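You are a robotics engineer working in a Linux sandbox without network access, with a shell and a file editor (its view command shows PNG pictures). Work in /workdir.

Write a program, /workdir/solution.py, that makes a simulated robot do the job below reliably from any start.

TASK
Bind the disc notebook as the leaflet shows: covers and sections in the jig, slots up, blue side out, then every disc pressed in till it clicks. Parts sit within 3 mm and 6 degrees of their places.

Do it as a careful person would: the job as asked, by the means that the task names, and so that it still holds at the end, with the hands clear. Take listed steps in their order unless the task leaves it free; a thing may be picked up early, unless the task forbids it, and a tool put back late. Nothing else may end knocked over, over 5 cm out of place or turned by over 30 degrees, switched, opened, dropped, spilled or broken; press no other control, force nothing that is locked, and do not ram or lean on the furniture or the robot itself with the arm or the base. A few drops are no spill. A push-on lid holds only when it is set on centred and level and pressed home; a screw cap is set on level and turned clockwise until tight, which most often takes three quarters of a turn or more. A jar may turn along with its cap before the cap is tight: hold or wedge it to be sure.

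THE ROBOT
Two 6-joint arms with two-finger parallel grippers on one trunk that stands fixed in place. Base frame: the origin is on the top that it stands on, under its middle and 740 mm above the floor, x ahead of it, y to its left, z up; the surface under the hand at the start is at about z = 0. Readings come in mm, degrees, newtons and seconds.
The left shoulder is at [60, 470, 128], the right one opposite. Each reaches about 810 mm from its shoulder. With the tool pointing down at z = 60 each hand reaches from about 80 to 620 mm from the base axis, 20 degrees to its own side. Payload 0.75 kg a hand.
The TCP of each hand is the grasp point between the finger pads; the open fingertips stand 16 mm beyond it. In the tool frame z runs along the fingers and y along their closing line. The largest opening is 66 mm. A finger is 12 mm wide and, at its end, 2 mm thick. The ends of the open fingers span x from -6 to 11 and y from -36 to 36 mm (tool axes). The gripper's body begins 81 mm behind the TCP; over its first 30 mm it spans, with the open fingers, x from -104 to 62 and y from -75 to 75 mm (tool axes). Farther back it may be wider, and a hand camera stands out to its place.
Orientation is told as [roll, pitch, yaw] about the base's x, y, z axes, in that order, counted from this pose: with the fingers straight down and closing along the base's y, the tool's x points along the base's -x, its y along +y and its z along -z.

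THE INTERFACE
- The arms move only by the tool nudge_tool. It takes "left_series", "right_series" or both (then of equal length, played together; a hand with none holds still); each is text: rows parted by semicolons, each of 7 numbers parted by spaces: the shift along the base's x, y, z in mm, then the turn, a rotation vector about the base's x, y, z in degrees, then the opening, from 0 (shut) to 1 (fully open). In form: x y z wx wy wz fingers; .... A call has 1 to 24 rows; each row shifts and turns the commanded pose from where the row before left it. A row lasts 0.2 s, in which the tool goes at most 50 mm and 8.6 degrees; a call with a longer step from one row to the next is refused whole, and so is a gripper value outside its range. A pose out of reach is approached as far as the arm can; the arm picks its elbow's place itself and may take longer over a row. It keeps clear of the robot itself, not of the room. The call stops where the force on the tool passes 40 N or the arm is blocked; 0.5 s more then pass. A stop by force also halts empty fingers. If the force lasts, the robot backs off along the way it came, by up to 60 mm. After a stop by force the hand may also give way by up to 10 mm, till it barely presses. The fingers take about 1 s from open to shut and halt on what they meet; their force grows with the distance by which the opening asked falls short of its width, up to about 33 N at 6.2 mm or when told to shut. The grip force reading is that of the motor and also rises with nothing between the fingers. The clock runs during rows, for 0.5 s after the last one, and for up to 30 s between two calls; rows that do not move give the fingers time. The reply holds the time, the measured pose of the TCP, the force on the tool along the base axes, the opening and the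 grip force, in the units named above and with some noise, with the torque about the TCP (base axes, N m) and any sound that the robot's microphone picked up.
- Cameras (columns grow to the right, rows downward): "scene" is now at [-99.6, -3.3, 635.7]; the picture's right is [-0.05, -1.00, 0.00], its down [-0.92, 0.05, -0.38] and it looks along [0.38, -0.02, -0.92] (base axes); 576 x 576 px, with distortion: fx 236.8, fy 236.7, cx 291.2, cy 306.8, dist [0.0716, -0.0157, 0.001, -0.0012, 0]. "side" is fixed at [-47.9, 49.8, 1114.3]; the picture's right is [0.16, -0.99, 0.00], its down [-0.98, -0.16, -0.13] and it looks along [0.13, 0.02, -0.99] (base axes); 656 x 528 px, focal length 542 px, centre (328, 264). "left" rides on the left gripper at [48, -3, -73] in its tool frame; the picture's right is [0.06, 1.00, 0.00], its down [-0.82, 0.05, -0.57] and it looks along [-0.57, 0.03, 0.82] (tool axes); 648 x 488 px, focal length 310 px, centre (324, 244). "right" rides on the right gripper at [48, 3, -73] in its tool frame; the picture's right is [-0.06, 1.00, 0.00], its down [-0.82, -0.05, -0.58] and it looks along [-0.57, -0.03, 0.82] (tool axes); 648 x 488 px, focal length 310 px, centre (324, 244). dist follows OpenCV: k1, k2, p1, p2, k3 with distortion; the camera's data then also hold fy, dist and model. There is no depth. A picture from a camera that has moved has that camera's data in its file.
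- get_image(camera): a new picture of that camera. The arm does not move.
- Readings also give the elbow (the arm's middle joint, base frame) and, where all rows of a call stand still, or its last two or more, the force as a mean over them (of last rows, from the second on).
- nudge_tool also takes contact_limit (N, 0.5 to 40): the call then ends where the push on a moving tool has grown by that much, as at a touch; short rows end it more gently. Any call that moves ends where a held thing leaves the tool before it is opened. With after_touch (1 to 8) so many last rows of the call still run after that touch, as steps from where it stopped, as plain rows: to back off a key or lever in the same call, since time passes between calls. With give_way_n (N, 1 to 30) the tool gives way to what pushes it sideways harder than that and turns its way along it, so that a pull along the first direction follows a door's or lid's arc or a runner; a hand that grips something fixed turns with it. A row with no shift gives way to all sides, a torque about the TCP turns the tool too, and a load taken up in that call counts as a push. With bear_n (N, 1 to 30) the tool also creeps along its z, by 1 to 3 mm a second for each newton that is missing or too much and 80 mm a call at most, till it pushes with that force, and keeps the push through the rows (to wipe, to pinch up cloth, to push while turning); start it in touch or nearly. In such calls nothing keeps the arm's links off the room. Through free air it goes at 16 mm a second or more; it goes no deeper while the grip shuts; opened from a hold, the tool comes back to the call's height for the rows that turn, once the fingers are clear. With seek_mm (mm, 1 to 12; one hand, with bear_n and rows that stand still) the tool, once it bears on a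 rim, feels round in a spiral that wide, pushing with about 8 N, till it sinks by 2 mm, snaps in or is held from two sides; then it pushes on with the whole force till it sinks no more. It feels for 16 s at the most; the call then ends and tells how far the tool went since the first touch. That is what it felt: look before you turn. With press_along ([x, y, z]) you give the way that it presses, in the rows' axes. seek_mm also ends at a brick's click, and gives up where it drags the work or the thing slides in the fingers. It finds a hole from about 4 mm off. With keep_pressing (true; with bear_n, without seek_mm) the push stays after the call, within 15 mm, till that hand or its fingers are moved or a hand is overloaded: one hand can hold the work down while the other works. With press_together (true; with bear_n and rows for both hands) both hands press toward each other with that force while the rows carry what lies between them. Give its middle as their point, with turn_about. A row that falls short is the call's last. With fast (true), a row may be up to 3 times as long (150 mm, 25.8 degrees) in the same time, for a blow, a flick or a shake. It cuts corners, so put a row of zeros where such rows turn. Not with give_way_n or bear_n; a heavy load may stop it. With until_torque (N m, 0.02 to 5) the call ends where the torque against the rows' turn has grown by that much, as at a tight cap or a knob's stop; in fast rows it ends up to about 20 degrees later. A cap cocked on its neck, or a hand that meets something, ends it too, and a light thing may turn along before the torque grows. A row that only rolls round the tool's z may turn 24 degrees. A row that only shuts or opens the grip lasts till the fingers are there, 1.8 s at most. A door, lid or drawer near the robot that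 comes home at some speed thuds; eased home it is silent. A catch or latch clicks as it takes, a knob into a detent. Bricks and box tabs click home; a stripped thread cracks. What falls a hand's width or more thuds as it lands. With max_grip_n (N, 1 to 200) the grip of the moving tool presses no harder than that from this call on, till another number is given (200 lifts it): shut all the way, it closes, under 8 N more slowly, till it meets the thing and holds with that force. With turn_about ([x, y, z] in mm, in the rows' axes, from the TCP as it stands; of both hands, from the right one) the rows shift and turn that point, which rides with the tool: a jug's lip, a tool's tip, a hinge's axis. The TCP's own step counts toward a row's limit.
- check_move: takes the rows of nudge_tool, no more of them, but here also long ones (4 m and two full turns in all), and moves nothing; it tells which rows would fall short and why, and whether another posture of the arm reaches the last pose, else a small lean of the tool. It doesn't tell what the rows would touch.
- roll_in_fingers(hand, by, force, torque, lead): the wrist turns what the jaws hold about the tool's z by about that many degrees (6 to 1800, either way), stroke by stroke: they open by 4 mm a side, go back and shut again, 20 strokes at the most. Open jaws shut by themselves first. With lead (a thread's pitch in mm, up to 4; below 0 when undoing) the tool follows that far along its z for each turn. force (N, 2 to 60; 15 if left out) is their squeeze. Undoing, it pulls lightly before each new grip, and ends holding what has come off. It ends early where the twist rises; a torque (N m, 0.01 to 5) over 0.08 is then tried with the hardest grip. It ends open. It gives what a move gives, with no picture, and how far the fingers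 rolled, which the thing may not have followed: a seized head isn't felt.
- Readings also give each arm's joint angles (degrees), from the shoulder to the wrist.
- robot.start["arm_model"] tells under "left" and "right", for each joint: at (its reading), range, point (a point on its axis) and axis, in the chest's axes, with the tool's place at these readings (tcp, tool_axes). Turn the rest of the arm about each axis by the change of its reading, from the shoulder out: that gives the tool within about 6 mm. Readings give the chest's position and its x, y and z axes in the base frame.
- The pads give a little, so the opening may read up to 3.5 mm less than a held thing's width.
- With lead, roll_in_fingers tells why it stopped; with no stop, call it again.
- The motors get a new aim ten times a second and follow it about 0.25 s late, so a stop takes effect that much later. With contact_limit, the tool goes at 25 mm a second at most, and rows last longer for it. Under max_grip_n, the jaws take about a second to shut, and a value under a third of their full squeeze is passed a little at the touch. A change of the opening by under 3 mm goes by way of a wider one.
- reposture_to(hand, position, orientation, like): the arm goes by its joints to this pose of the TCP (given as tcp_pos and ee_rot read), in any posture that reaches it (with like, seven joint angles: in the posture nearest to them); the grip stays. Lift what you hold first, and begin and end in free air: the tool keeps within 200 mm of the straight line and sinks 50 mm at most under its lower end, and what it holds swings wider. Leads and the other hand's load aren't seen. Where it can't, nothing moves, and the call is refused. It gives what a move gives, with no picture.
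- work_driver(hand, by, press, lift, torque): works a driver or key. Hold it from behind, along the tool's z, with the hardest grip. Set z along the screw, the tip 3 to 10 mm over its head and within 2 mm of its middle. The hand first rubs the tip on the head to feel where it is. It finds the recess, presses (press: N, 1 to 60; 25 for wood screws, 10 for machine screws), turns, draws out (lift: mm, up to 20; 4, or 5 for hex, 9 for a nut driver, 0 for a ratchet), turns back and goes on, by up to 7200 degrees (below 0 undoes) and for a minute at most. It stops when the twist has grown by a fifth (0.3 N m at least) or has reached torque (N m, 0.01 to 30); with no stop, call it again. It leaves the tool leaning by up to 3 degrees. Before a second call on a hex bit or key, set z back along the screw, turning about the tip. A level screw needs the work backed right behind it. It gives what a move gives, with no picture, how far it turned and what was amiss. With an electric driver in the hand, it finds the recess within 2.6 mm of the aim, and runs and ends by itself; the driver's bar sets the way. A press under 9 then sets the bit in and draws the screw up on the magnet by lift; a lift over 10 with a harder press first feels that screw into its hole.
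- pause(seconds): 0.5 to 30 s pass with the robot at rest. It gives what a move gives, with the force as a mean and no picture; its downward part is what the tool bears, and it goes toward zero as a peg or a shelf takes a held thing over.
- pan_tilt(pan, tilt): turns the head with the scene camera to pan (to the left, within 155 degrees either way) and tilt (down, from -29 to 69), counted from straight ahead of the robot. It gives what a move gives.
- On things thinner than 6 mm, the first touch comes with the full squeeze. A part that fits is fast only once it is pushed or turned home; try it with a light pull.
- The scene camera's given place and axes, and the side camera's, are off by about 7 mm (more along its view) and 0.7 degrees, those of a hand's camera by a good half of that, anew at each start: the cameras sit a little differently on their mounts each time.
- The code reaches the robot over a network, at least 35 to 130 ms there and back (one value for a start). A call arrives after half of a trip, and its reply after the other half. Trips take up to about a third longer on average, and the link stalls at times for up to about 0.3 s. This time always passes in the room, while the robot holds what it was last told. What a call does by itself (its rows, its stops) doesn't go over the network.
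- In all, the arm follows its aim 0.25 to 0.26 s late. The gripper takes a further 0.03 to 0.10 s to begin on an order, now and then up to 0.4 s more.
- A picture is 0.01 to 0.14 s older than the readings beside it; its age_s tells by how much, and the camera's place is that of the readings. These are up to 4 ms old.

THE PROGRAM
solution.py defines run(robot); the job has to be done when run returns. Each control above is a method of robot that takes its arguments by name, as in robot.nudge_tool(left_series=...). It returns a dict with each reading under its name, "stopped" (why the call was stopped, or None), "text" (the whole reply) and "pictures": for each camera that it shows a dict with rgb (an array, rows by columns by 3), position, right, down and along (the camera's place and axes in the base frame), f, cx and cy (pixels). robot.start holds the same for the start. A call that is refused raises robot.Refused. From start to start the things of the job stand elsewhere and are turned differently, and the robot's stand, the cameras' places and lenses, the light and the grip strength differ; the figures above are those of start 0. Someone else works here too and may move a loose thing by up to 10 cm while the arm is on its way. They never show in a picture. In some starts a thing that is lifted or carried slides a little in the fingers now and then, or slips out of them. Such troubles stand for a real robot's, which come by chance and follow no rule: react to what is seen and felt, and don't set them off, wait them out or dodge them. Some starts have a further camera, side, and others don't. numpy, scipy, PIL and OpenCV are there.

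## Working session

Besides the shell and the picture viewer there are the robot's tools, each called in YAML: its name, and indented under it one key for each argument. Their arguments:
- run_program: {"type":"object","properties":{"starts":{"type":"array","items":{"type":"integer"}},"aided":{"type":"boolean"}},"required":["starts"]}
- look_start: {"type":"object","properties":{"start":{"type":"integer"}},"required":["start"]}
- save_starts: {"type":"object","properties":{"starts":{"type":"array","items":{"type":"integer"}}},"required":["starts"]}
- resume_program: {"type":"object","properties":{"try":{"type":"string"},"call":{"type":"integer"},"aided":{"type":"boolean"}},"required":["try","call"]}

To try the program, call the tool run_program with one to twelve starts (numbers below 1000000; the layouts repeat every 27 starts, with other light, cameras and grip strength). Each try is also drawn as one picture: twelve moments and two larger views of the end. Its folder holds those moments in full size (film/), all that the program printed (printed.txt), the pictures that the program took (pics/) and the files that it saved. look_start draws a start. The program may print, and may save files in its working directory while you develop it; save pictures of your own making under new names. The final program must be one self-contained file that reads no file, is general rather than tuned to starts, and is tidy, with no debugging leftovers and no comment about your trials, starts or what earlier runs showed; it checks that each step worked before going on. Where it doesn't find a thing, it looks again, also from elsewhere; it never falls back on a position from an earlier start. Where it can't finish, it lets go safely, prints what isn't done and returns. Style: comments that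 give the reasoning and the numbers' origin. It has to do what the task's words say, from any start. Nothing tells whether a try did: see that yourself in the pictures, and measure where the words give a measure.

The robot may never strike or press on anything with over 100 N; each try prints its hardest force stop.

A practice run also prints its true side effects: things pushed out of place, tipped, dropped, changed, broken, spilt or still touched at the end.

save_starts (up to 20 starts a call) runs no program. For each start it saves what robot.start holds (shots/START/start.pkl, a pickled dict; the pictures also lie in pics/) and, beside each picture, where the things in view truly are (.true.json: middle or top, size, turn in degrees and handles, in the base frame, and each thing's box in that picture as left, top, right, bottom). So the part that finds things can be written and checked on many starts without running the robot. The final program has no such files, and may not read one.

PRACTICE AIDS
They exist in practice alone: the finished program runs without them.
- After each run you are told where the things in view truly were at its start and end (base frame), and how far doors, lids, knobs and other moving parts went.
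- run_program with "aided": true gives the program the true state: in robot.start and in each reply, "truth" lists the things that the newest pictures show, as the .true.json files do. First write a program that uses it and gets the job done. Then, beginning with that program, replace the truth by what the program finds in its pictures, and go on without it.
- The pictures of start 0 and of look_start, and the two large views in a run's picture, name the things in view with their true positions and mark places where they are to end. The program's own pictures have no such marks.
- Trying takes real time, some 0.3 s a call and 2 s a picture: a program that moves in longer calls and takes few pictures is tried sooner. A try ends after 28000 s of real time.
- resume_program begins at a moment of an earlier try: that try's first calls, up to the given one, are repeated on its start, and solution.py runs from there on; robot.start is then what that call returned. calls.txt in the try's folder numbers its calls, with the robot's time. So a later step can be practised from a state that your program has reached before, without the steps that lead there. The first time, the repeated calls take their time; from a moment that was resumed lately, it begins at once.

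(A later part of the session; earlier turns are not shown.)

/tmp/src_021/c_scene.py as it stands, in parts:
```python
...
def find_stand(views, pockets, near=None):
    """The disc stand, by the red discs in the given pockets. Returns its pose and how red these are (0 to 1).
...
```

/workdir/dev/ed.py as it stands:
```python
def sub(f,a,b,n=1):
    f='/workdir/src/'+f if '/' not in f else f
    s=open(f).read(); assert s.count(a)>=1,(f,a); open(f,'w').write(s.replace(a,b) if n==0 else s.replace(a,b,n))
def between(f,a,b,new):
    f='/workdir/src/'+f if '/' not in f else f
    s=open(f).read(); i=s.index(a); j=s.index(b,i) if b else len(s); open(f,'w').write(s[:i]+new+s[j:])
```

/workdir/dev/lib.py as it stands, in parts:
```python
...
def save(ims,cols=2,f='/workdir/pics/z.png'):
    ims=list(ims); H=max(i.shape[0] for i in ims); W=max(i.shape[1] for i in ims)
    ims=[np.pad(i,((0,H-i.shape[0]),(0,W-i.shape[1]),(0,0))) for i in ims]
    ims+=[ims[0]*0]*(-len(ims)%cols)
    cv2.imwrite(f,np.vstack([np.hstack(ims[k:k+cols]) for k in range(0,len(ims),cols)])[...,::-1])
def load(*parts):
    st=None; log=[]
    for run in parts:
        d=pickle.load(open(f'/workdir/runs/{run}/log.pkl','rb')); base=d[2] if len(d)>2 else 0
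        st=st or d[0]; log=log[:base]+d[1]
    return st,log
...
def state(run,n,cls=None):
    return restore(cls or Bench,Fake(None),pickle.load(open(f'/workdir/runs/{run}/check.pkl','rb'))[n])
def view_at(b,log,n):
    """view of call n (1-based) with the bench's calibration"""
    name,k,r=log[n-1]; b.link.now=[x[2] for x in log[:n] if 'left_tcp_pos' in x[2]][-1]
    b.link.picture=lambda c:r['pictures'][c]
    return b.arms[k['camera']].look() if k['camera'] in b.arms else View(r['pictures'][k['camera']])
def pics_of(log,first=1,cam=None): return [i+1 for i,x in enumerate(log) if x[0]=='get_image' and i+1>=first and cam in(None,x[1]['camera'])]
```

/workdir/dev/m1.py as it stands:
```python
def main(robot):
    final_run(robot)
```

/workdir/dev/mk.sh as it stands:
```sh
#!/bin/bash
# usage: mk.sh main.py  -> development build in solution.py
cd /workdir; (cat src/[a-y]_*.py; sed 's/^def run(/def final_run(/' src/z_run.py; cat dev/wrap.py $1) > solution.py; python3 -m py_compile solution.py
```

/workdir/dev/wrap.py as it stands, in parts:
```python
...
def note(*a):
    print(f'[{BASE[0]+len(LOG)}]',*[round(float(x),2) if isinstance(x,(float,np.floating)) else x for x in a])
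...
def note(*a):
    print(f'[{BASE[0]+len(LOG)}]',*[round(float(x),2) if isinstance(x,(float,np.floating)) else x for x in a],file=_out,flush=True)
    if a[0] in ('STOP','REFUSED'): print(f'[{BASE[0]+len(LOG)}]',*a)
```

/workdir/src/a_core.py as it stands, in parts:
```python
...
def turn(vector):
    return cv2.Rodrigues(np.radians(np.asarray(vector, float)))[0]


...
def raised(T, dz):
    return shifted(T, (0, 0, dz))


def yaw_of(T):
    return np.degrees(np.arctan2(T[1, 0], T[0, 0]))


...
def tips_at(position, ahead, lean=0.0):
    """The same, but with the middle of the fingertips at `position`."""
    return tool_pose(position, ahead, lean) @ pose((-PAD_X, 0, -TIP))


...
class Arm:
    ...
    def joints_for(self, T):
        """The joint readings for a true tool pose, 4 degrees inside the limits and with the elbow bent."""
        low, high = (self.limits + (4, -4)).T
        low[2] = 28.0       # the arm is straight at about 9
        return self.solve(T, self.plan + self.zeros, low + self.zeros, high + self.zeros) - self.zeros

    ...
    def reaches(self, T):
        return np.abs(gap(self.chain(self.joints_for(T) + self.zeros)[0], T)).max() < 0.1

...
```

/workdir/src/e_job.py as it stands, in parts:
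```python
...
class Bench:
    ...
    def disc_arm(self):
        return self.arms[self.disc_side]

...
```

resume_program:
  try: "023_start1005"
  call: 47
  aided: true

```text
start 1005: the program ran to its end; ended at 339 s after 184 calls; force stops 0; side effects: none; picture: runs/024_start1005/film.png
truly, at the start (base frame, mm): black back cover middle [107.0, 220.0, 62.0], turned -91.0 degrees; yellow leaf section middle [154.0, 219.0, 62.0], turned -91.0 degrees; white leaf section middle [244.0, 218.0, 62.0], turned -91.0 degrees; pink leaf section middle [64.0, 221.0, 62.0], turned -91.0 degrees; blue front cover middle [200.0, 219.0, 62.0], turned -91.0 degrees; binding disc middle [187.0, -246.0, 32.0], turned -97.0 degrees; binding disc middle [181.0, -286.0, 32.0], turned -97.0 degrees; binding disc middle [176.0, -326.0, 32.0], turned -97.0 degrees; binding disc middle [171.0, -365.0, 32.0], turned -97.0 degrees; binding disc middle [253.0, -275.0, 32.0], turned -97.0 degrees; binding disc middle [248.0, -315.0, 32.0], turned -97.0 degrees; binding disc middle [243.0, -354.0, 32.0], turned -97.0 degrees; disc notebook leaflet middle [441.0, 47.0, 133.0], turned -95.0 degrees; disc stand middle [212.0, -310.0, 11.0], turned -97.0 degrees; sheet rack middle [154.0, 219.0, 21.0], turned -91.0 degrees; left clip middle [539.0, -453.0, 64.0], turned to -0.0 degrees (shut 0.0, open 100.0)
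truly, at the end (base frame, mm): black back cover middle [107.0, 220.0, 62.0], turned -91.0 degrees; yellow leaf section middle [154.0, 219.0, 62.0], turned -91.0 degrees; white leaf section middle [244.0, 218.0, 62.0], turned -91.0 degrees; pink leaf section middle [64.0, 221.0, 62.0], turned -91.0 degrees; blue front cover middle [200.0, 219.0, 62.0], turned -91.0 degrees; binding disc middle [173.0, -194.0, 3.0], turned -81.0 degrees; binding disc middle [180.0, -293.0, 32.0], turned -98.0 degrees; binding disc middle [175.0, -319.0, 22.0], turned -97.0 degrees; binding disc middle [167.0, -372.0, 32.0], turned -97.0 degrees; binding disc middle [256.0, -255.0, 17.0], turned -153.0 degrees; binding disc middle [245.0, -324.0, 32.0], turned -97.0 degrees; binding disc middle [218.0, -395.0, 17.0], turned -22.0 degrees; sheet rack middle [154.0, 219.0, 21.0], turned -91.0 degrees; disc stand middle [211.0, -318.0, 11.0], turned -97.0 degrees; disc notebook leaflet middle [441.0, 47.0, 133.0], turned -95.0 degrees; left clip middle [539.0, -453.0, 64.0], turned to -0.0 degrees (shut 0.0, open 100.0)
truly, parts that move: left clip turns from 0 (shut) to 100 (open) degrees: -0 at the start, -0 to -0 on the way, -0 at the end
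.0 3 [13.0, 51.0];    [181.0, -287.0, 32.0] -98.0 4 [13.0, 51.0];    [176.0, -326.0, 32.0] -98.0 4 [13.0, 51.0];    [170.0, -366.0, 32.0] -98.0 3 [13.0, 51.0];    [258.0, -250.0, 17.0] -91.0 90 [14.0, 19.0];    [248.0, -316.0, 32.0] -98.0 4 [13.0, 51.0];    [243.0, -356.0, 32.0] -98.0 4 [13.0, 51.0];
h 45 pocket [ 190.94 -244.13   32.00] []
    [184.0, -248.0, 32.0] -97.0 7 [12.0, 52.0];    [181.0, -288.0, 32.0] -98.0 3 [13.0, 51.0];    [176.0, -328.0, 32.0] -98.0 4 [13.0, 51.0];    [170.0, -368.0, 32.0] -97.0 2 [13.0, 51.0];    [257.0, -251.0, 17.0] 158.0 90 [14.0, 19.0];    [248.0, -317.0, 32.0] -98.0 4 [13.0, 51.0];    [242.0, -357.0, 32.0] -98.0 4 [13.0, 51.0];
h 70 pocket [ 255.21 -315.83   32.00] []
    [184.0, -248.0, 32.0] -98.0 7 [12.0, 52.0];    [180.0, -289.0, 32.0] -98.0 3 [13.0, 51.0];    [175.0, -329.0, 32.0] -98.0 4 [13.0, 51.0];    [169.0, -368.0, 32.0] -98.0 3 [13.0, 51.0];    [257.0, -252.0, 17.0] 159.0 90 [14.0, 19.0];    [245.0, -320.0, 32.0] -98.0 13 [11.0, 52.0];    [242.0, -358.0, 32.0] -98.0 4 [13.0, 51.0];
h 95 pocket [ 191.85 -247.59   32.00] []
    [173.0, -194.0, 3.0] -81.0 90 [0.0, 5.0];    [180.0, -291.0, 32.0] -97.0 4 [13.0, 51.0];    [174.0, -331.0, 32.0] -97.0 1 [14.0, 50.0];    [170.0, -370.0, 32.0] -97.0 3 [13.0, 51.0];    [256.0, -253.0, 17.0] -146.0 90 [14.0, 19.0];    [245.0, -322.0, 32.0] -97.0 13 [11.0, 52.0];    [242.0, -360.0, 32.0] -97.0 4 [13.0, 51.0];
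h 120 pocket [ 245.15 -357.64   32.00] []
    [173.0, -194.0, 3.0] -81.0 90 [0.0, 5.0];    [180.0, -292.0, 32.0] -98.0 3 [13.0, 51.0];    [174.0, -332.0, 32.0] -97.0 1 [14.0, 50.0];    [167.0, -371.0, 32.0] -98.0 5 [13.0, 51.0];    [256.0, -255.0, 17.0] -147.0 90 [14.0, 19.0];    [245.0, -324.0, 32.0] -98.0 14 [11.0, 52.0];    [218.0, -394.0, 17.0] -22.0 90 [14.0, 19.0];
h 135 pocket [ 182.13 -329.57   32.00] ['thud']
    [173.0, -194.0, 3.0] -81.0 90 [0.0, 5.0];    [180.0, -293.0, 32.0] -98.0 3 [13.0, 51.0];    [175.0, -319.0, 22.0] -97.0 71 [11.0, 33.0];    [167.0, -372.0, 32.0] -97.0 5 [13.0, 51.0];    [256.0, -255.0, 17.0] -153.0 90 [14.0, 19.0];    [245.0, -324.0, 32.0] -97.0 14 [11.0, 52.0];    [218.0, -395.0, 17.0] -22.0 90 [14.0, 19.0];
Traceback (most recent call last):
  File "solution.py", line 1686, in run
    try: main(r)
         ~~~~^^^
  File "solution.py", line 1703, in main
    grip=b.hover_over_disc(number)
  File "solution.py", line 1482, in hover_over_disc
    raise Unfinished('a disc was not found')
<run_path>.Unfinished: a disc was not found
```

```bash
cd /workdir; python3 - <<'E'
exec(open('/workdir/dev/lib.py').read())
st,log=load('023_start1005','024_start1005'); b=state('023_start1005',47)
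ps=[i+1 for i,x in enumerate(log) if i>47 and x[0]=='get_image' and x[1]['camera']=='right' and [y[2] for y in log[:i] if 'right_tcp_pos' in y[2]][-1]['right_tcp_pos'][2]>200]
print(ps, pics_of(log,48))
p2=pics_of(log,ps[-1]+1,'right')[:2]
save([view_at(b,log,p).rgb for p in [ps[0],ps[-1]]+p2])
E
```

```text
[66, 84, 102, 119, 170, 189] [49, 51, 57, 66, 68, 70, 75, 84, 86, 88, 93, 102, 104, 106, 110, 119, 121, 123, 126, 129, 131, 134, 137, 139, 142, 145, 147, 150, 153, 155, 161, 170, 172, 174, 180, 189, 191, 193, 196, 199, 201, 206, 209, 211, 214, 217, 219, 222, 225, 227, 230]
```

View /workdir/pics/z.png

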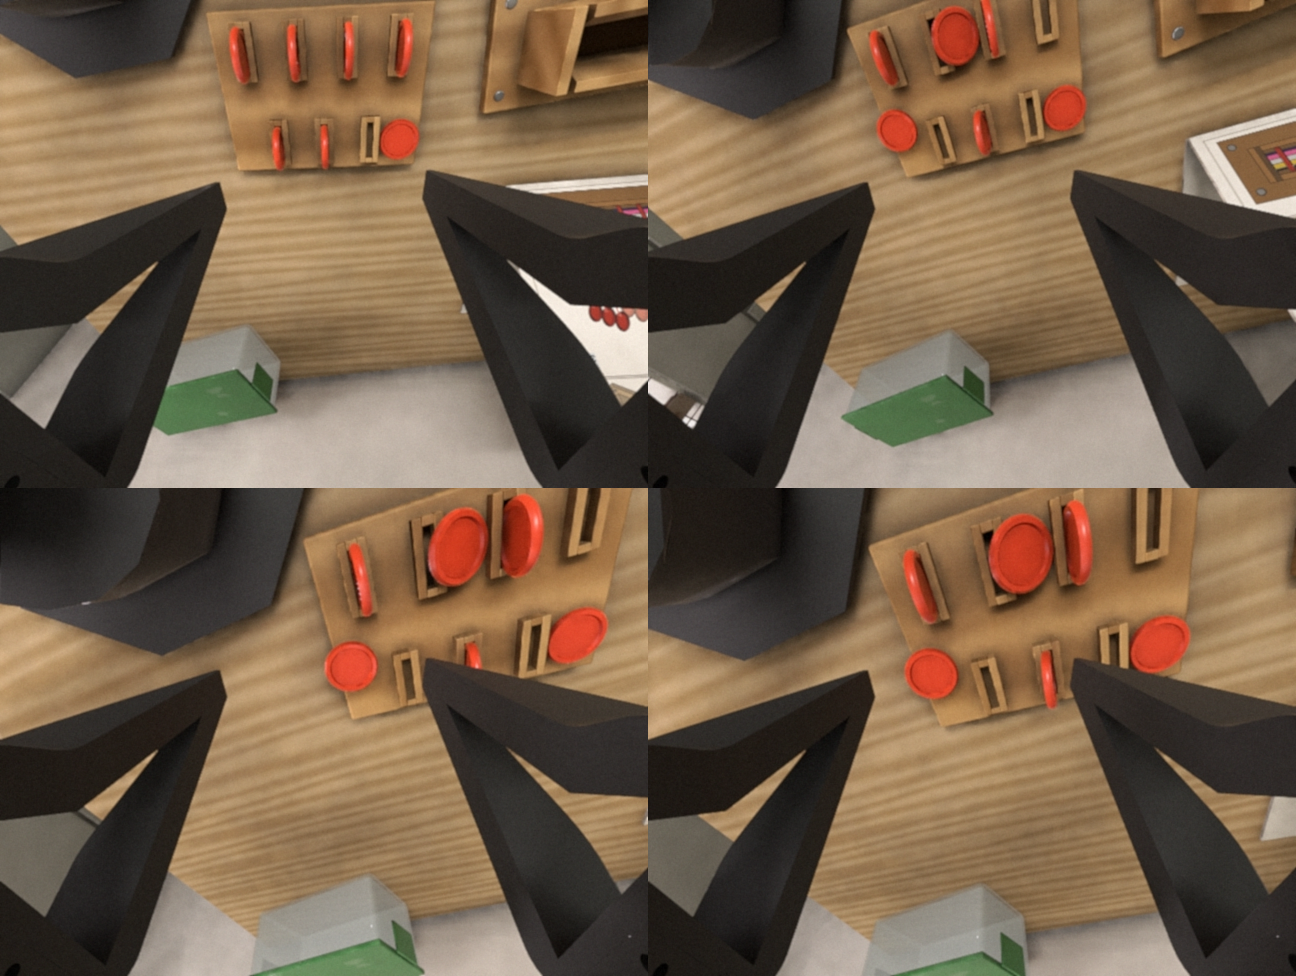

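```bash
cd /workdir; cat > /tmp/e.py <<'E'
exec(open('/workdir/dev/ed.py').read())
between('g_discs.py','''        # A single disc says too little''','''        self.stand = stand
        fit = best_track''','''        for shift in (12, 40):
            # A single disc says too little about the stand's turn.
            stand, red = find_stand(views, self.pockets, (self.stand, shift, 12 if len(self.pockets) > 1 else 0))
            note('stand', shift, stand[:2, 3], yaw_of(stand), red)
            if red > 0.88:
                break
        if red < 0.6:
            return None
''')
E
python3 /tmp/e.py; dev/mk.sh dev/m1.py; cat > /tmp/a.py <<'E'
exec(open('/workdir/dev/lib.py').read())
for run in ('023_start1005','023_start1009','023_start1010','022_start44','023_start1011','022_start28'):
    ck=pickle.load(open(f'runs/{run}/check.pkl','rb')); b=state(run,max(ck)); arm=b.disc_arm
    if run.endswith('05'): print(arm.limits.T)
    for lean in (90,75,60):
        arm.plan=state(run,max(ck)).disc_arm.plan
        for l in np.linspace(0,lean,8):
            T=b.jig@tips_at((-75,0,138),(1,0),l); arm.plan=arm.joints_for(T)
        print(run,b.jig[:2,3],lean,arm.plan,arm.reaches(T),arm.reaches(raised(T,-30)))
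E
python3 /tmp/a.py
```

```text
[[-175.00 -104.00    2.00 -175.00 -105.00 -175.00]
 [ 175.00   70.00  178.00  175.00  126.00  175.00]]
023_start1005 [206.19 -47.75] 90 [  41.07    5.86  152.39  128.70   78.30 -162.70] True True
023_start1005 [206.19 -47.75] 75 [  42.78   -7.55  149.13  116.43   54.67 -144.44] True True
023_start1005 [206.19 -47.75] 60 [  47.04  -14.31  141.90   89.31   38.23 -113.64] True True
023_start1009 [196.78  -3.85] 90 [  52.81    8.09  147.93  142.66   68.22 -165.47] True True
023_start1009 [196.78  -3.85] 75 [  54.02   -3.83  144.60  130.70   42.85 -149.81] True True
023_start1009 [196.78  -3.85] 60 [  57.01   -9.57  137.05   98.75   24.61 -115.54] True True
023_start1010 [152.62  -1.48] 90 [  62.72    6.31  152.34  151.70   70.44 -170.43] True False
023_start1010 [152.62  -1.48] 75 [  63.73   -6.69  148.74  141.54   41.78 -156.98] True True
023_start1010 [152.62  -1.48] 60 [  66.18  -12.51  140.72  106.12   20.40 -119.61] True True
022_start44 [101.15 -46.07] 90 [  70.27   -2.28  163.42  152.12   72.45 -171.00] False False
022_start44 [101.15 -46.07] 75 [  73.25  -18.49  159.52  147.64   39.94 -162.53] True True
022_start44 [101.15 -46.07] 60 [  75.59  -25.05  150.66  106.03   15.16 -119.06] True True
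023_start1011 [99.06 52.59] 90 [  72.05   -3.16  164.82  161.42   72.35 -171.00] False False
023_start1011 [99.06 52.59] 75 [  75.14  -20.34  160.73  158.38   38.09 -164.21] True True
023_start1011 [99.06 52.59] 60 [  77.11  -26.94  151.71  115.38   12.02 -119.67] True True
022_start28 [151.98 -51.91] 90 [  53.43    1.18  160.57  145.00   75.45 -168.78] True False
022_start28 [151.98 -51.91] 75 [  55.09  -15.20  156.66  133.13   45.60 -150.63] True True
022_start28 [151.98 -51.91] 60 [  59.02  -22.13  148.43   98.54   25.68 -112.71] True True
```

run_program:
  starts: [2013,2014,2015,2016,2017,2018,2019,2020,2021,2022,2023,2024]
  aided: false

```text
start 2013: the program ran to its end; ended at 830 s after 460 calls; force stops 0; side effects: none; picture: runs/025_start2013/film.png
truly, at the start (base frame, mm): black back cover middle [79.0, 219.0, 62.0], turned -82.0 degrees; yellow leaf section middle [125.0, 225.0, 62.0], turned -82.0 degrees; white leaf section middle [215.0, 238.0, 62.0], turned -82.0 degrees; pink leaf section middle [36.0, 213.0, 62.0], turned -82.0 degrees; blue front cover middle [171.0, 232.0, 62.0], turned -82.0 degrees; binding disc middle [135.0, -222.0, 32.0], turned -120.0 degrees; binding disc middle [115.0, -257.0, 32.0], turned -120.0 degrees; binding disc middle [95.0, -291.0, 32.0], turned -120.0 degrees; binding disc middle [75.0, -326.0, 32.0], turned -120.0 degrees; binding disc middle [186.0, -274.0, 32.0], turned -120.0 degrees; binding disc middle [166.0, -309.0, 32.0], turned -120.0 degrees; binding disc middle [146.0, -343.0, 32.0], turned -120.0 degrees; disc notebook leaflet middle [455.0, 17.0, 133.0], turned -76.0 degrees; left clip middle [539.0, -453.0, 64.0], turned to -0.0 degrees (shut 0.0, open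 100.0); disc stand middle [134.0, -291.0, 11.0], turned -120.0 degrees; sheet rack middle [125.0, 225.0, 21.0], turned -82.0 degrees
truly, at the end (base frame, mm): black back cover middle [217.0, -50.0, 62.0], turned -90.0 degrees; yellow leaf section middle [211.0, -50.0, 62.0], turned -90.0 degrees; white leaf section middle [204.0, -50.0, 62.0], turned -90.0 degrees; pink leaf section middle [198.0, -50.0, 62.0], turned -90.0 degrees; blue front cover middle [194.0, -50.0, 62.0], turned -90.0 degrees; binding disc middle [204.0, -125.0, 120.0], turned -90.0 degrees; binding disc middle [204.0, 0.0, 120.0], turned -90.0 degrees; binding disc middle [204.0, -50.0, 120.0], turned -90.0 degrees; binding disc middle [204.0, -100.0, 120.0], turned -90.0 degrees; binding disc middle [204.0, 25.0, 120.0], turned -90.0 degrees; binding disc middle [204.0, -25.0, 120.0], turned -90.0 degrees; binding disc middle [204.0, -75.0, 120.0], turned -90.0 degrees; disc stand middle [144.0, -264.0, 11.0], turned -113.0 degrees; left clip middle [539.0, -453.0, 64.0], turned to -0.0 degrees (shut 0.0, open 100.0); sheet rack middle [125.0, 225.0, 21.0], turned -82.0 degrees; box lid middle [560.0, -550.0, 78.0], turned -78.0 degrees
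truly, parts that move: left clip turns from 0 (shut) to 100 (open) degrees: -0 at the start, -0 to -0 on the way, -0 at the end
The notebook is bound: five sheets in order, blue side out, and seven discs clicked in.

start 2014: the program ran to its end; ended at 858 s after 507 calls; force stops 0; side effects: none; picture: runs/025_start2014/film.png
truly, at the start (base frame, mm): black back cover middle [159.0, 229.0, 62.0], turned -101.0 degrees; yellow leaf section middle [204.0, 221.0, 62.0], turned -101.0 degrees; white leaf section middle [293.0, 204.0, 62.0], turned -101.0 degrees; pink leaf section middle [116.0, 237.0, 62.0], turned -101.0 degrees; blue front cover middle [250.0, 212.0, 62.0], turned -101.0 degrees; binding disc middle [185.0, -231.0, 32.0], turned -115.0 degrees; binding disc middle [168.0, -268.0, 32.0], turned -115.0 degrees; binding disc middle [150.0, -304.0, 32.0], turned -115.0 degrees; binding disc middle [133.0, -340.0, 32.0], turned -115.0 degrees; binding disc middle [239.0, -280.0, 32.0], turned -115.0 degrees; binding disc middle [222.0, -316.0, 32.0], turned -115.0 degrees; binding disc middle [205.0, -352.0, 32.0], turned -115.0 degrees; disc notebook leaflet middle [451.0, -52.0, 133.0], turned -89.0 degrees; sheet rack middle [204.0, 221.0, 21.0], turned -101.0 degrees; disc stand middle [190.0, -300.0, 11.0], turned -115.0 degrees; left clip middle [540.0, -453.0, 64.0], turned to -0.0 degrees (shut 0.0, open 100.0)
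truly, at the end (base frame, mm): black back cover middle [217.0, -49.0, 62.0], turned -90.0 degrees; yellow leaf section middle [211.0, -49.0, 62.0], turned -90.0 degrees; white leaf section middle [205.0, -49.0, 62.0], turned -90.0 degrees; pink leaf section middle [198.0, -49.0, 62.0], turned -90.0 degrees; blue front cover middle [194.0, -49.0, 62.0], turned -90.0 degrees; binding disc middle [200.0, -216.0, 32.0], turned -115.0 degrees; binding disc middle [205.0, 1.0, 120.0], turned -90.0 degrees; binding disc middle [205.0, -49.0, 120.0], turned -90.0 degrees; binding disc middle [151.0, -327.0, 32.0], turned -115.0 degrees; binding disc middle [205.0, 26.0, 120.0], turned -90.0 degrees; binding disc middle [205.0, -24.0, 120.0], turned -90.0 degrees; binding disc middle [205.0, -74.0, 120.0], turned -90.0 degrees; disc stand middle [207.0, -287.0, 11.0], turned -115.0 degrees; left clip middle [540.0, -453.0, 64.0], turned to -0.0 degrees (shut 0.0, open 100.0); sheet rack middle [203.0, 221.0, 21.0], turned -101.0 degrees; box lid middle [560.0, -550.0, 78.0], turned -78.0 degrees
truly, parts that move: left clip turns from 0 (shut) to 100 (open) degrees: -0 at the start, -0 to -0 on the way, -0 at the end
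Not done: a disc was not found. Sheets not in the jig: none; discs not pressed in: 2.

start 2015: the program ran to its end; ended at 750 s after 419 calls; force stops 0; side effects: none; picture: runs/025_start2015/film.png
truly, at the start (base frame, mm): black back cover middle [38.0, 217.0, 62.0], turned -98.0 degrees; yellow leaf section middle [84.0, 211.0, 62.0], turned -98.0 degrees; white leaf section middle [173.0, 198.0, 62.0], turned -98.0 degrees; pink leaf section middle [-5.0, 223.0, 62.0], turned -98.0 degrees; blue front cover middle [130.0, 204.0, 62.0], turned -98.0 degrees; binding disc middle [9.0, -207.0, 32.0], turned -103.0 degrees; binding disc middle [0.0, -246.0, 32.0], turned -103.0 degrees; binding disc middle [-9.0, -285.0, 32.0], turned -103.0 degrees; binding disc middle [-18.0, -324.0, 32.0], turned -103.0 degrees; binding disc middle [73.0, -242.0, 32.0], turned -103.0 degrees; binding disc middle [64.0, -281.0, 32.0], turned -103.0 degrees; binding disc middle [55.0, -320.0, 32.0], turned -103.0 degrees; left clip middle [439.0, -453.0, 64.0], turned to -0.0 degrees (shut 0.0, open 100.0); pen pot middle [460.0, 470.0, 49.0], turned -90.0 degrees; box lid middle [460.0, -550.0, 78.0], turned -78.0 degrees; clip box middle [460.0, -550.0, 38.0], turned -78.0 degrees
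truly, at the end (base frame, mm): black back cover middle [117.0, -50.0, 62.0], turned -90.0 degrees; yellow leaf section middle [111.0, -50.0, 62.0], turned -90.0 degrees; white leaf section middle [104.0, -50.0, 62.0], turned -90.0 degrees; pink leaf section middle [98.0, -50.0, 62.0], turned -90.0 degrees; blue front cover middle [94.0, -50.0, 62.0], turned -90.0 degrees; binding disc middle [104.0, -125.0, 120.0], turned -90.0 degrees; binding disc middle [104.0, 25.0, 120.0], turned -90.0 degrees; binding disc middle [104.0, -25.0, 120.0], turned -90.0 degrees; binding disc middle [104.0, -75.0, 120.0], turned -90.0 degrees; binding disc middle [104.0, 0.0, 120.0], turned -90.0 degrees; binding disc middle [104.0, -50.0, 120.0], turned -90.0 degrees; binding disc middle [104.0, -100.0, 120.0], turned -90.0 degrees; left clip middle [439.0, -453.0, 64.0], turned to -0.0 degrees (shut 0.0, open 100.0); box lid middle [460.0, -550.0, 78.0], turned -78.0 degrees; pen pot middle [460.0, 470.0, 49.0], turned -90.0 degrees; clip box middle [460.0, -550.0, 38.0], turned -78.0 degrees
truly, parts that move: left clip turns from 0 (shut) to 100 (open) degrees: -0 at the start, -0 to -0 on the way, -0 at the end
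The notebook is bound: five sheets in order, blue side out, and seven discs clicked in.

start 2016: the program ran to its end; ended at 725 s after 416 calls; force stops 0; side effects: none; picture: runs/025_start2016/film.png
truly, at the start (base frame, mm): black back cover middle [70.0, 224.0, 62.0], turned -74.0 degrees; yellow leaf section middle [114.0, 237.0, 62.0], turned -74.0 degrees; white leaf section middle [201.0, 261.0, 62.0], turned -74.0 degrees; pink leaf section middle [28.0, 212.0, 62.0], turned -74.0 degrees; blue front cover middle [159.0, 249.0, 62.0], turned -74.0 degrees; binding disc middle [42.0, -200.0, 32.0], turned -102.0 degrees; binding disc middle [34.0, -239.0, 32.0], turned -102.0 degrees; binding disc middle [26.0, -278.0, 32.0], turned -102.0 degrees; binding disc middle [17.0, -318.0, 32.0], turned -102.0 degrees; binding disc middle [106.0, -234.0, 32.0], turned -102.0 degrees; binding disc middle [98.0, -273.0, 32.0], turned -102.0 degrees; binding disc middle [90.0, -312.0, 32.0], turned -102.0 degrees; disc notebook leaflet middle [469.0, -119.0, 133.0], turned -106.0 degrees; sheet rack middle [114.0, 237.0, 21.0], turned -74.0 degrees; left clip middle [539.0, -453.0, 64.0], turned to -0.0 degrees (shut 0.0, open 100.0); disc stand middle [63.0, -266.0, 11.0], turned -102.0 degrees
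truly, at the end (base frame, mm): black back cover middle [217.0, -50.0, 62.0], turned -90.0 degrees; yellow leaf section middle [210.0, -50.0, 62.0], turned -90.0 degrees; white leaf section middle [204.0, -50.0, 62.0], turned -90.0 degrees; pink leaf section middle [198.0, -50.0, 62.0], turned -90.0 degrees; blue front cover middle [194.0, -50.0, 62.0], turned -90.0 degrees; binding disc middle [204.0, -125.0, 120.0], turned -90.0 degrees; binding disc middle [204.0, 0.0, 120.0], turned -90.0 degrees; binding disc middle [204.0, -50.0, 120.0], turned -90.0 degrees; binding disc middle [204.0, -100.0, 120.0], turned -90.0 degrees; binding disc middle [204.0, 25.0, 120.0], turned -90.0 degrees; binding disc middle [204.0, -25.0, 120.0], turned -90.0 degrees; binding disc middle [204.0, -75.0, 120.0], turned -90.0 degrees; left clip middle [539.0, -453.0, 64.0], turned to -0.0 degrees (shut 0.0, open 100.0); sheet rack middle [114.0, 237.0, 21.0], turned -74.0 degrees; box lid middle [560.0, -550.0, 78.0], turned -78.0 degrees; pen pot middle [560.0, 470.0, 49.0], turned -90.0 degrees
truly, parts that move: left clip turns from 0 (shut) to 100 (open) degrees: -0 at the start, -0 to -0 on the way, -0 at the end
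The notebook is bound: five sheets in order, blue side out, and seven discs clicked in.

start 2017: the program ran to its end; ended at 709 s after 359 calls; force stops 3, the hardest at 51 N; side effects: none; picture: runs/025_start2017/film.png
truly, at the start (base frame, mm): black back cover middle [106.0, 210.0, 62.0], turned -64.0 degrees; yellow leaf section middle [147.0, 231.0, 62.0], turned -64.0 degrees; white leaf section middle [228.0, 270.0, 62.0], turned -64.0 degrees; pink leaf section middle [67.0, 191.0, 62.0], turned -64.0 degrees; blue front cover middle [189.0, 251.0, 62.0], turned -64.0 degrees; binding disc middle [50.0, -214.0, 32.0], turned -112.0 degrees; binding disc middle [35.0, -251.0, 32.0], turned -112.0 degrees; binding disc middle [20.0, -288.0, 32.0], turned -112.0 degrees; binding disc middle [5.0, -325.0, 32.0], turned -112.0 degrees; binding disc middle [108.0, -258.0, 32.0], turned -112.0 degrees; binding disc middle [93.0, -295.0, 32.0], turned -112.0 degrees; binding disc middle [78.0, -333.0, 32.0], turned -112.0 degrees; disc notebook leaflet middle [432.0, -33.0, 133.0], turned -83.0 degrees; sheet rack middle [147.0, 231.0, 21.0], turned -64.0 degrees; disc stand middle [59.0, -282.0, 11.0], turned -112.0 degrees; left clip middle [540.0, -453.0, 64.0], turned to -0.0 degrees (shut 0.0, open 100.0)
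truly, at the end (base frame, mm): black back cover middle [216.0, -50.0, 62.0], turned -90.0 degrees; yellow leaf section middle [212.0, -50.0, 62.0], turned -90.0 degrees; white leaf section middle [206.0, -50.0, 62.0], turned -90.0 degrees; pink leaf section middle [200.0, -50.0, 62.0], turned -90.0 degrees; blue front cover middle [196.0, -53.0, 88.0], turned -90.0 degrees; binding disc middle [52.0, -188.0, 32.0], turned -114.0 degrees; binding disc middle [36.0, -224.0, 32.0], turned -115.0 degrees; binding disc middle [19.0, -261.0, 32.0], turned -114.0 degrees; binding disc middle [2.0, -297.0, 32.0], turned -114.0 degrees; binding disc middle [110.0, -236.0, 32.0], turned -114.0 degrees; binding disc middle [91.0, -272.0, 32.0], turned -114.0 degrees; binding disc middle [77.0, -309.0, 32.0], turned -114.0 degrees; left clip middle [540.0, -453.0, 64.0], turned to -0.0 degrees (shut 0.0, open 100.0); sheet rack middle [147.0, 231.0, 21.0], turned -64.0 degrees; box lid middle [560.0, -550.0, 78.0], turned -78.0 degrees; disc stand middle [60.0, -257.0, 11.0], turned -114.0 degrees
truly, parts that move: left clip turns from 0 (shut) to 100 (open) degrees: -0 at the start, -0 to -0 on the way, -0 at the end
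[333] STOP stopped in row 19 (right hand): the force on the tool passed its limit at 51 N (the readings are from after the stop); the commanded pose is now the measured one
[336] STOP stopped in row 14 (right hand): the force on the tool passed its limit at 45 N (the readings are from after the stop); the commanded pose is now the measured one
[339] STOP stopped in row 14 (right hand): the force on the tool passed its limit at 45 N (the readings are from after the stop); the commanded pose is now the measured one
Not done: a disc could not be brought into its notch. Sheets not in the jig: none; discs not pressed in: 7.

start 2018: the program ran to its end; ended at 825 s after 451 calls; force stops 0; side effects: none; picture: runs/025_start2018/film.png
truly, at the start (base frame, mm): black back cover middle [112.0, 244.0, 62.0], turned -88.0 degrees; yellow leaf section middle [158.0, 245.0, 62.0], turned -88.0 degrees; white leaf section middle [248.0, 248.0, 62.0], turned -88.0 degrees; pink leaf section middle [68.0, 242.0, 62.0], turned -88.0 degrees; blue front cover middle [204.0, 247.0, 62.0], turned -88.0 degrees; binding disc middle [20.0, -122.0, 32.0], turned -90.0 degrees; binding disc middle [21.0, -162.0, 32.0], turned -90.0 degrees; binding disc middle [21.0, -202.0, 32.0], turned -90.0 degrees; binding disc middle [21.0, -242.0, 32.0], turned -90.0 degrees; binding disc middle [90.0, -141.0, 32.0], turned -90.0 degrees; binding disc middle [91.0, -181.0, 32.0], turned -90.0 degrees; binding disc middle [91.0, -221.0, 32.0], turned -90.0 degrees; disc notebook leaflet middle [408.0, -107.0, 133.0], turned -80.0 degrees; sheet rack middle [158.0, 245.0, 21.0], turned -88.0 degrees; pen pot middle [560.0, 470.0, 49.0], turned -90.0 degrees; disc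 stand middle [54.0, -181.0, 11.0], turned -90.0 degrees
truly, at the end (base frame, mm): black back cover middle [216.0, -50.0, 62.0], turned -90.0 degrees; yellow leaf section middle [212.0, -50.0, 62.0], turned -90.0 degrees; white leaf section middle [206.0, -50.0, 62.0], turned -90.0 degrees; pink leaf section middle [198.0, -50.0, 62.0], turned -90.0 degrees; blue front cover middle [194.0, -50.0, 62.0], turned -90.0 degrees; binding disc middle [206.0, -125.0, 120.0], turned -90.0 degrees; binding disc middle [206.0, 0.0, 120.0], turned -90.0 degrees; binding disc middle [206.0, -50.0, 120.0], turned -90.0 degrees; binding disc middle [206.0, -100.0, 120.0], turned -90.0 degrees; binding disc middle [206.0, 25.0, 120.0], turned -90.0 degrees; binding disc middle [206.0, -25.0, 120.0], turned -90.0 degrees; binding disc middle [206.0, -75.0, 120.0], turned -90.0 degrees; sheet rack middle [157.0, 245.0, 21.0], turned -88.0 degrees; left clip middle [540.0, -453.0, 64.0], turned to -0.0 degrees (shut 0.0, open 100.0); box lid middle [560.0, -550.0, 78.0], turned -78.0 degrees; pen pot middle [560.0, 470.0, 49.0], turned -90.0 degrees
truly, parts that move: left clip turns from 0 (shut) to 100 (open) degrees: -0 at the start, -0 to -0 on the way, -0 at the end
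The notebook is bound: five sheets in order, blue side out, and seven discs clicked in.

start 2019: the program ran to its end; ended at 863 s after 451 calls; force stops 0; side effects: none; picture: runs/025_start2019/film.png
truly, at the start (base frame, mm): black back cover middle [71.0, 256.0, 62.0], turned -83.0 degrees; yellow leaf section middle [117.0, 262.0, 62.0], turned -83.0 degrees; white leaf section middle [206.0, 272.0, 62.0], turned -83.0 degrees; pink leaf section middle [27.0, 251.0, 62.0], turned -83.0 degrees; blue front cover middle [163.0, 267.0, 62.0], turned -83.0 degrees; binding disc middle [161.0, -235.0, 32.0], turned -126.0 degrees; binding disc middle [138.0, -267.0, 32.0], turned -126.0 degrees; binding disc middle [114.0, -300.0, 32.0], turned -126.0 degrees; binding disc middle [91.0, -332.0, 32.0], turned -126.0 degrees; binding disc middle [206.0, -291.0, 32.0], turned -126.0 degrees; binding disc middle [183.0, -324.0, 32.0], turned -126.0 degrees; binding disc middle [160.0, -357.0, 32.0], turned -126.0 degrees; disc notebook leaflet middle [429.0, -28.0, 133.0], turned -87.0 degrees; left clip middle [489.0, -403.0, 64.0], turned to -0.0 degrees (shut 0.0, open 100.0); disc stand middle [153.0, -303.0, 11.0], turned -126.0 degrees; sheet rack middle [117.0, 262.0, 21.0], turned -83.0 degrees
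truly, at the end (base frame, mm): black back cover middle [166.0, 0.0, 62.0], turned -90.0 degrees; yellow leaf section middle [161.0, 0.0, 62.0], turned -90.0 degrees; white leaf section middle [154.0, 0.0, 62.0], turned -90.0 degrees; pink leaf section middle [148.0, 0.0, 62.0], turned -90.0 degrees; blue front cover middle [144.0, 0.0, 62.0], turned -90.0 degrees; binding disc middle [154.0, -75.0, 120.0], turned -90.0 degrees; binding disc middle [154.0, 50.0, 120.0], turned -91.0 degrees; binding disc middle [154.0, 0.0, 120.0], turned -91.0 degrees; binding disc middle [154.0, -50.0, 120.0], turned -90.0 degrees; binding disc middle [154.0, 75.0, 120.0], turned -90.0 degrees; binding disc middle [154.0, 25.0, 120.0], turned -90.0 degrees; binding disc middle [154.0, -25.0, 120.0], turned -90.0 degrees; disc stand middle [162.0, -286.0, 11.0], turned -124.0 degrees; left clip middle [489.0, -403.0, 64.0], turned to -0.0 degrees (shut 0.0, open 100.0); box lid middle [510.0, -500.0, 78.0], turned -78.0 degrees; sheet rack middle [117.0, 262.0, 21.0], turned -83.0 degrees
truly, parts that move: left clip turns from 0 (shut) to 100 (open) degrees: -0 at the start, -0 to -0 on the way, -0 at the end
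The notebook is bound: five sheets in order, blue side out, and seven discs clicked in.

start 2020: the program ran to its end; ended at 443 s after 252 calls; force stops 0; side effects: none; picture: runs/025_start2020/film.png
truly, at the start (base frame, mm): black back cover middle [36.0, 262.0, 62.0], turned -101.0 degrees; yellow leaf section middle [81.0, 252.0, 62.0], turned -101.0 degrees; white leaf section middle [170.0, 235.0, 62.0], turned -101.0 degrees; pink leaf section middle [-7.0, 270.0, 62.0], turned -101.0 degrees; blue front cover middle [127.0, 243.0, 62.0], turned -101.0 degrees; binding disc middle [45.0, -227.0, 32.0], turned -93.0 degrees; binding disc middle [43.0, -267.0, 32.0], turned -93.0 degrees; binding disc middle [40.0, -307.0, 32.0], turned -93.0 degrees; binding disc middle [38.0, -347.0, 32.0], turned -93.0 degrees; binding disc middle [114.0, -251.0, 32.0], turned -93.0 degrees; binding disc middle [111.0, -291.0, 32.0], turned -93.0 degrees; binding disc middle [109.0, -331.0, 32.0], turned -93.0 degrees; disc notebook leaflet middle [374.0, -106.0, 133.0], turned -76.0 degrees; sheet rack middle [81.0, 252.0, 21.0], turned -101.0 degrees; disc stand middle [75.0, -289.0, 11.0], turned -93.0 degrees; left clip middle [490.0, -453.0, 64.0], turned to -0.0 degrees (shut 0.0, open 100.0)
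truly, at the end (base frame, mm): black back cover middle [164.0, -50.0, 62.0], turned -90.0 degrees; yellow leaf section middle [159.0, -50.0, 62.0], turned -90.0 degrees; white leaf section middle [153.0, -50.0, 62.0], turned -90.0 degrees; pink leaf section middle [147.0, -50.0, 62.0], turned -90.0 degrees; blue front cover middle [125.0, 244.0, 62.0], turned -101.0 degrees; binding disc middle [45.0, -227.0, 32.0], turned -93.0 degrees; binding disc middle [43.0, -267.0, 32.0], turned -93.0 degrees; binding disc middle [40.0, -307.0, 32.0], turned -93.0 degrees; binding disc middle [38.0, -347.0, 32.0], turned -93.0 degrees; binding disc middle [114.0, -251.0, 32.0], turned -93.0 degrees; binding disc middle [111.0, -291.0, 32.0], turned -93.0 degrees; binding disc middle [109.0, -331.0, 32.0], turned -93.0 degrees; left clip middle [490.0, -453.0, 64.0], turned to -0.0 degrees (shut 0.0, open 100.0); box lid middle [510.0, -550.0, 78.0], turned -78.0 degrees; pen pot middle [510.0, 470.0, 49.0], turned -90.0 degrees; clip box middle [510.0, -550.0, 38.0], turned -78.0 degrees
truly, parts that move: left clip turns from 0 (shut) to 100 (open) degrees: -0 at the start, -0 to -0 on the way, -0 at the end
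Not done: the blue sheet was not where it had been seen. Sheets not in the jig: blue; discs not pressed in: 7.

start 2021: the program ran to its end; ended at 797 s after 444 calls; force stops 0; side effects: none; picture: runs/025_start2021/film.png
truly, at the start (base frame, mm): black back cover middle [64.0, 213.0, 62.0], turned -59.0 degrees; yellow leaf section middle [104.0, 237.0, 62.0], turned -59.0 degrees; white leaf section middle [181.0, 283.0, 62.0], turned -59.0 degrees; pink leaf section middle [27.0, 191.0, 62.0], turned -59.0 degrees; blue front cover middle [144.0, 261.0, 62.0], turned -59.0 degrees; binding disc middle [197.0, -226.0, 32.0], turned -92.0 degrees; binding disc middle [196.0, -266.0, 32.0], turned -92.0 degrees; binding disc middle [195.0, -306.0, 32.0], turned -92.0 degrees; binding disc middle [194.0, -346.0, 32.0], turned -92.0 degrees; binding disc middle [267.0, -248.0, 32.0], turned -92.0 degrees; binding disc middle [266.0, -288.0, 32.0], turned -92.0 degrees; binding disc middle [264.0, -328.0, 32.0], turned -92.0 degrees; disc notebook leaflet middle [460.0, -167.0, 133.0], turned -75.0 degrees; disc stand middle [229.0, -287.0, 11.0], turned -92.0 degrees; left clip middle [539.0, -453.0, 64.0], turned to -0.0 degrees (shut 0.0, open 100.0); sheet rack middle [104.0, 237.0, 21.0], turned -59.0 degrees
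truly, at the end (base frame, mm): black back cover middle [217.0, -50.0, 62.0], turned -90.0 degrees; yellow leaf section middle [210.0, -50.0, 62.0], turned -90.0 degrees; white leaf section middle [204.0, -50.0, 62.0], turned -90.0 degrees; pink leaf section middle [198.0, -50.0, 62.0], turned -90.0 degrees; blue front cover middle [194.0, -50.0, 62.0], turned -90.0 degrees; binding disc middle [204.0, 25.0, 120.0], turned -90.0 degrees; binding disc middle [204.0, -50.0, 120.0], turned -90.0 degrees; binding disc middle [204.0, -75.0, 120.0], turned -90.0 degrees; binding disc middle [204.0, -100.0, 120.0], turned -90.0 degrees; binding disc middle [204.0, -125.0, 120.0], turned -90.0 degrees; binding disc middle [204.0, 0.0, 120.0], turned -90.0 degrees; binding disc middle [204.0, -25.0, 120.0], turned -90.0 degrees; disc stand middle [229.0, -283.0, 11.0], turned -91.0 degrees; left clip middle [539.0, -453.0, 64.0], turned to -0.0 degrees (shut 0.0, open 100.0); sheet rack middle [104.0, 238.0, 21.0], turned -59.0 degrees; box lid middle [560.0, -550.0, 78.0], turned -78.0 degrees
truly, parts that move: left clip turns from 0 (shut) to 100 (open) degrees: -0 at the start, -0 to -0 on the way, -0 at the end
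The notebook is bound: five sheets in order, blue side out, and seven discs clicked in.

start 2022: the program ran to its end; ended at 806 s after 438 calls; force stops 0; side effects: none; picture: runs/025_start2022/film.png
truly, at the start (base frame, mm): black back cover middle [45.0, 194.0, 62.0], turned -81.0 degrees; yellow leaf section middle [91.0, 202.0, 62.0], turned -81.0 degrees; white leaf section middle [180.0, 215.0, 62.0], turned -81.0 degrees; pink leaf section middle [2.0, 188.0, 62.0], turned -81.0 degrees; blue front cover middle [137.0, 209.0, 62.0], turned -81.0 degrees; binding disc middle [59.0, -202.0, 32.0], turned -72.0 degrees; binding disc middle [71.0, -240.0, 32.0], turned -72.0 degrees; binding disc middle [84.0, -278.0, 32.0], turned -72.0 degrees; binding disc middle [96.0, -316.0, 32.0], turned -72.0 degrees; binding disc middle [132.0, -199.0, 32.0], turned -72.0 degrees; binding disc middle [144.0, -237.0, 32.0], turned -72.0 degrees; binding disc middle [156.0, -275.0, 32.0], turned -72.0 degrees; disc notebook leaflet middle [458.0, 18.0, 133.0], turned -88.0 degrees; disc stand middle [110.0, -248.0, 11.0], turned -72.0 degrees; left clip middle [539.0, -453.0, 64.0], turned to -0.0 degrees (shut 0.0, open 100.0); sheet rack middle [91.0, 202.0, 21.0], turned -81.0 degrees
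truly, at the end (base frame, mm): black back cover middle [217.0, -50.0, 62.0], turned -90.0 degrees; yellow leaf section middle [210.0, -50.0, 62.0], turned -90.0 degrees; white leaf section middle [204.0, -50.0, 62.0], turned -90.0 degrees; pink leaf section middle [198.0, -50.0, 62.0], turned -90.0 degrees; blue front cover middle [194.0, -50.0, 62.0], turned -90.0 degrees; binding disc middle [204.0, 25.0, 120.0], turned -90.0 degrees; binding disc middle [204.0, -25.0, 120.0], turned -90.0 degrees; binding disc middle [204.0, -75.0, 120.0], turned -90.0 degrees; binding disc middle [204.0, -100.0, 120.0], turned -90.0 degrees; binding disc middle [204.0, -125.0, 120.0], turned -90.0 degrees; binding disc middle [204.0, 0.0, 120.0], turned -90.0 degrees; binding disc middle [204.0, -50.0, 120.0], turned -90.0 degrees; left clip middle [539.0, -453.0, 64.0], turned to -0.0 degrees (shut 0.0, open 100.0); disc stand middle [105.0, -237.0, 11.0], turned -73.0 degrees; box lid middle [560.0, -550.0, 78.0], turned -78.0 degrees; pen pot middle [560.0, 470.0, 49.0], turned -90.0 degrees
truly, parts that move: left clip turns from 0 (shut) to 100 (open) degrees: -0 at the start, -0 to -0 on the way, -0 at the end
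The notebook is bound: five sheets in order, blue side out, and seven discs clicked in.

start 2023: the program ran to its end; ended at 252 s after 146 calls; force stops 0; side effects: none; picture: runs/025_start2023/film.png
truly, at the start (base frame, mm): black back cover middle [47.0, 282.0, 62.0], turned -109.0 degrees; yellow leaf section middle [91.0, 266.0, 62.0], turned -109.0 degrees; white leaf section middle [176.0, 237.0, 62.0], turned -109.0 degrees; pink leaf section middle [-1.0, 276.0, 62.0], turned -109.0 degrees; blue front cover middle [135.0, 251.0, 62.0], turned -109.0 degrees; binding disc middle [48.0, -192.0, 32.0], turned -123.0 degrees; binding disc middle [27.0, -226.0, 32.0], turned -123.0 degrees; binding disc middle [5.0, -260.0, 32.0], turned -123.0 degrees; binding disc middle [-16.0, -293.0, 32.0], turned -123.0 degrees; binding disc middle [96.0, -247.0, 32.0], turned -123.0 degrees; binding disc middle [75.0, -280.0, 32.0], turned -123.0 degrees; binding disc middle [53.0, -314.0, 32.0], turned -123.0 degrees; box lid middle [510.0, -500.0, 78.0], turned -78.0 degrees; left clip middle [489.0, -403.0, 64.0], turned to -0.0 degrees (shut 0.0, open 100.0); clip box middle [510.0, -500.0, 38.0], turned -78.0 degrees; right clip middle [531.0, -597.0, 64.0], turned to -0.0 degrees (shut 0.0, open 100.0)
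truly, at the end (base frame, mm): black back cover middle [171.0, 8.0, 89.0], turned -93.0 degrees; yellow leaf section middle [91.0, 267.0, 62.0], turned -109.0 degrees; white leaf section middle [176.0, 237.0, 62.0], turned -109.0 degrees; pink leaf section middle [-1.0, 276.0, 62.0], turned -109.0 degrees; blue front cover middle [135.0, 251.0, 62.0], turned -109.0 degrees; binding disc middle [48.0, -192.0, 32.0], turned -123.0 degrees; binding disc middle [27.0, -226.0, 32.0], turned -123.0 degrees; binding disc middle [5.0, -260.0, 32.0], turned -123.0 degrees; binding disc middle [-16.0, -293.0, 32.0], turned -123.0 degrees; binding disc middle [96.0, -247.0, 32.0], turned -123.0 degrees; binding disc middle [75.0, -280.0, 32.0], turned -123.0 degrees; binding disc middle [53.0, -314.0, 32.0], turned -123.0 degrees; left clip middle [489.0, -403.0, 64.0], turned to -0.0 degrees (shut 0.0, open 100.0); box lid middle [510.0, -500.0, 78.0], turned -78.0 degrees; pen pot middle [510.0, 520.0, 49.0], turned -90.0 degrees; clip box middle [510.0, -500.0, 38.0], turned -78.0 degrees
truly, parts that move: left clip turns from 0 (shut) to 100 (open) degrees: -0 at the start, -0 to -0 on the way, -0 at the end; right clip turns from 0 (shut) to 100 (open) degrees: -0 at the start, -0 to -0 on the way, -0 at the end
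Not done: the black sheet does not stand in its place. Sheets not in the jig: yellow, white, pink, blue; discs not pressed in: 7.

start 2024: the program ran to its end; ended at 806 s after 443 calls; force stops 0; side effects: none; picture: runs/025_start2024/film.png
truly, at the start (base frame, mm): black back cover middle [144.0, 227.0, 62.0], turned -98.0 degrees; yellow leaf section middle [190.0, 220.0, 62.0], turned -98.0 degrees; white leaf section middle [279.0, 208.0, 62.0], turned -98.0 degrees; pink leaf section middle [101.0, 232.0, 62.0], turned -98.0 degrees; blue front cover middle [236.0, 214.0, 62.0], turned -98.0 degrees; binding disc middle [152.0, -224.0, 32.0], turned -91.0 degrees; binding disc middle [151.0, -264.0, 32.0], turned -91.0 degrees; binding disc middle [150.0, -304.0, 32.0], turned -91.0 degrees; binding disc middle [149.0, -344.0, 32.0], turned -91.0 degrees; binding disc middle [221.0, -246.0, 32.0], turned -91.0 degrees; binding disc middle [220.0, -286.0, 32.0], turned -91.0 degrees; binding disc middle [219.0, -326.0, 32.0], turned -91.0 degrees; disc notebook leaflet middle [426.0, -99.0, 133.0], turned -88.0 degrees; disc stand middle [184.0, -285.0, 11.0], turned -91.0 degrees; sheet rack middle [190.0, 220.0, 21.0], turned -98.0 degrees; left clip middle [540.0, -453.0, 64.0], turned to -0.0 degrees (shut 0.0, open 100.0)
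truly, at the end (base frame, mm): black back cover middle [217.0, -50.0, 62.0], turned -90.0 degrees; yellow leaf section middle [210.0, -49.0, 62.0], turned -90.0 degrees; white leaf section middle [204.0, -50.0, 62.0], turned -90.0 degrees; pink leaf section middle [198.0, -50.0, 62.0], turned -90.0 degrees; blue front cover middle [194.0, -50.0, 62.0], turned -90.0 degrees; binding disc middle [204.0, 25.0, 120.0], turned -90.0 degrees; binding disc middle [204.0, -25.0, 120.0], turned -90.0 degrees; binding disc middle [204.0, -75.0, 120.0], turned -90.0 degrees; binding disc middle [204.0, -100.0, 120.0], turned -90.0 degrees; binding disc middle [204.0, -125.0, 120.0], turned -90.0 degrees; binding disc middle [204.0, 0.0, 120.0], turned -90.0 degrees; binding disc middle [204.0, -50.0, 120.0], turned -90.0 degrees; disc stand middle [190.0, -268.0, 11.0], turned -94.0 degrees; left clip middle [540.0, -453.0, 64.0], turned to -0.0 degrees (shut 0.0, open 100.0); sheet rack middle [189.0, 221.0, 21.0], turned -98.0 degrees; box lid middle [560.0, -550.0, 78.0], turned -78.0 degrees
truly, parts that move: left clip turns from 0 (shut) to 100 (open) degrees: -0 at the start, -0 to -0 on the way, -0 at the end
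The notebook is bound: five sheets in order, blue side out, and seven discs clicked in.
```

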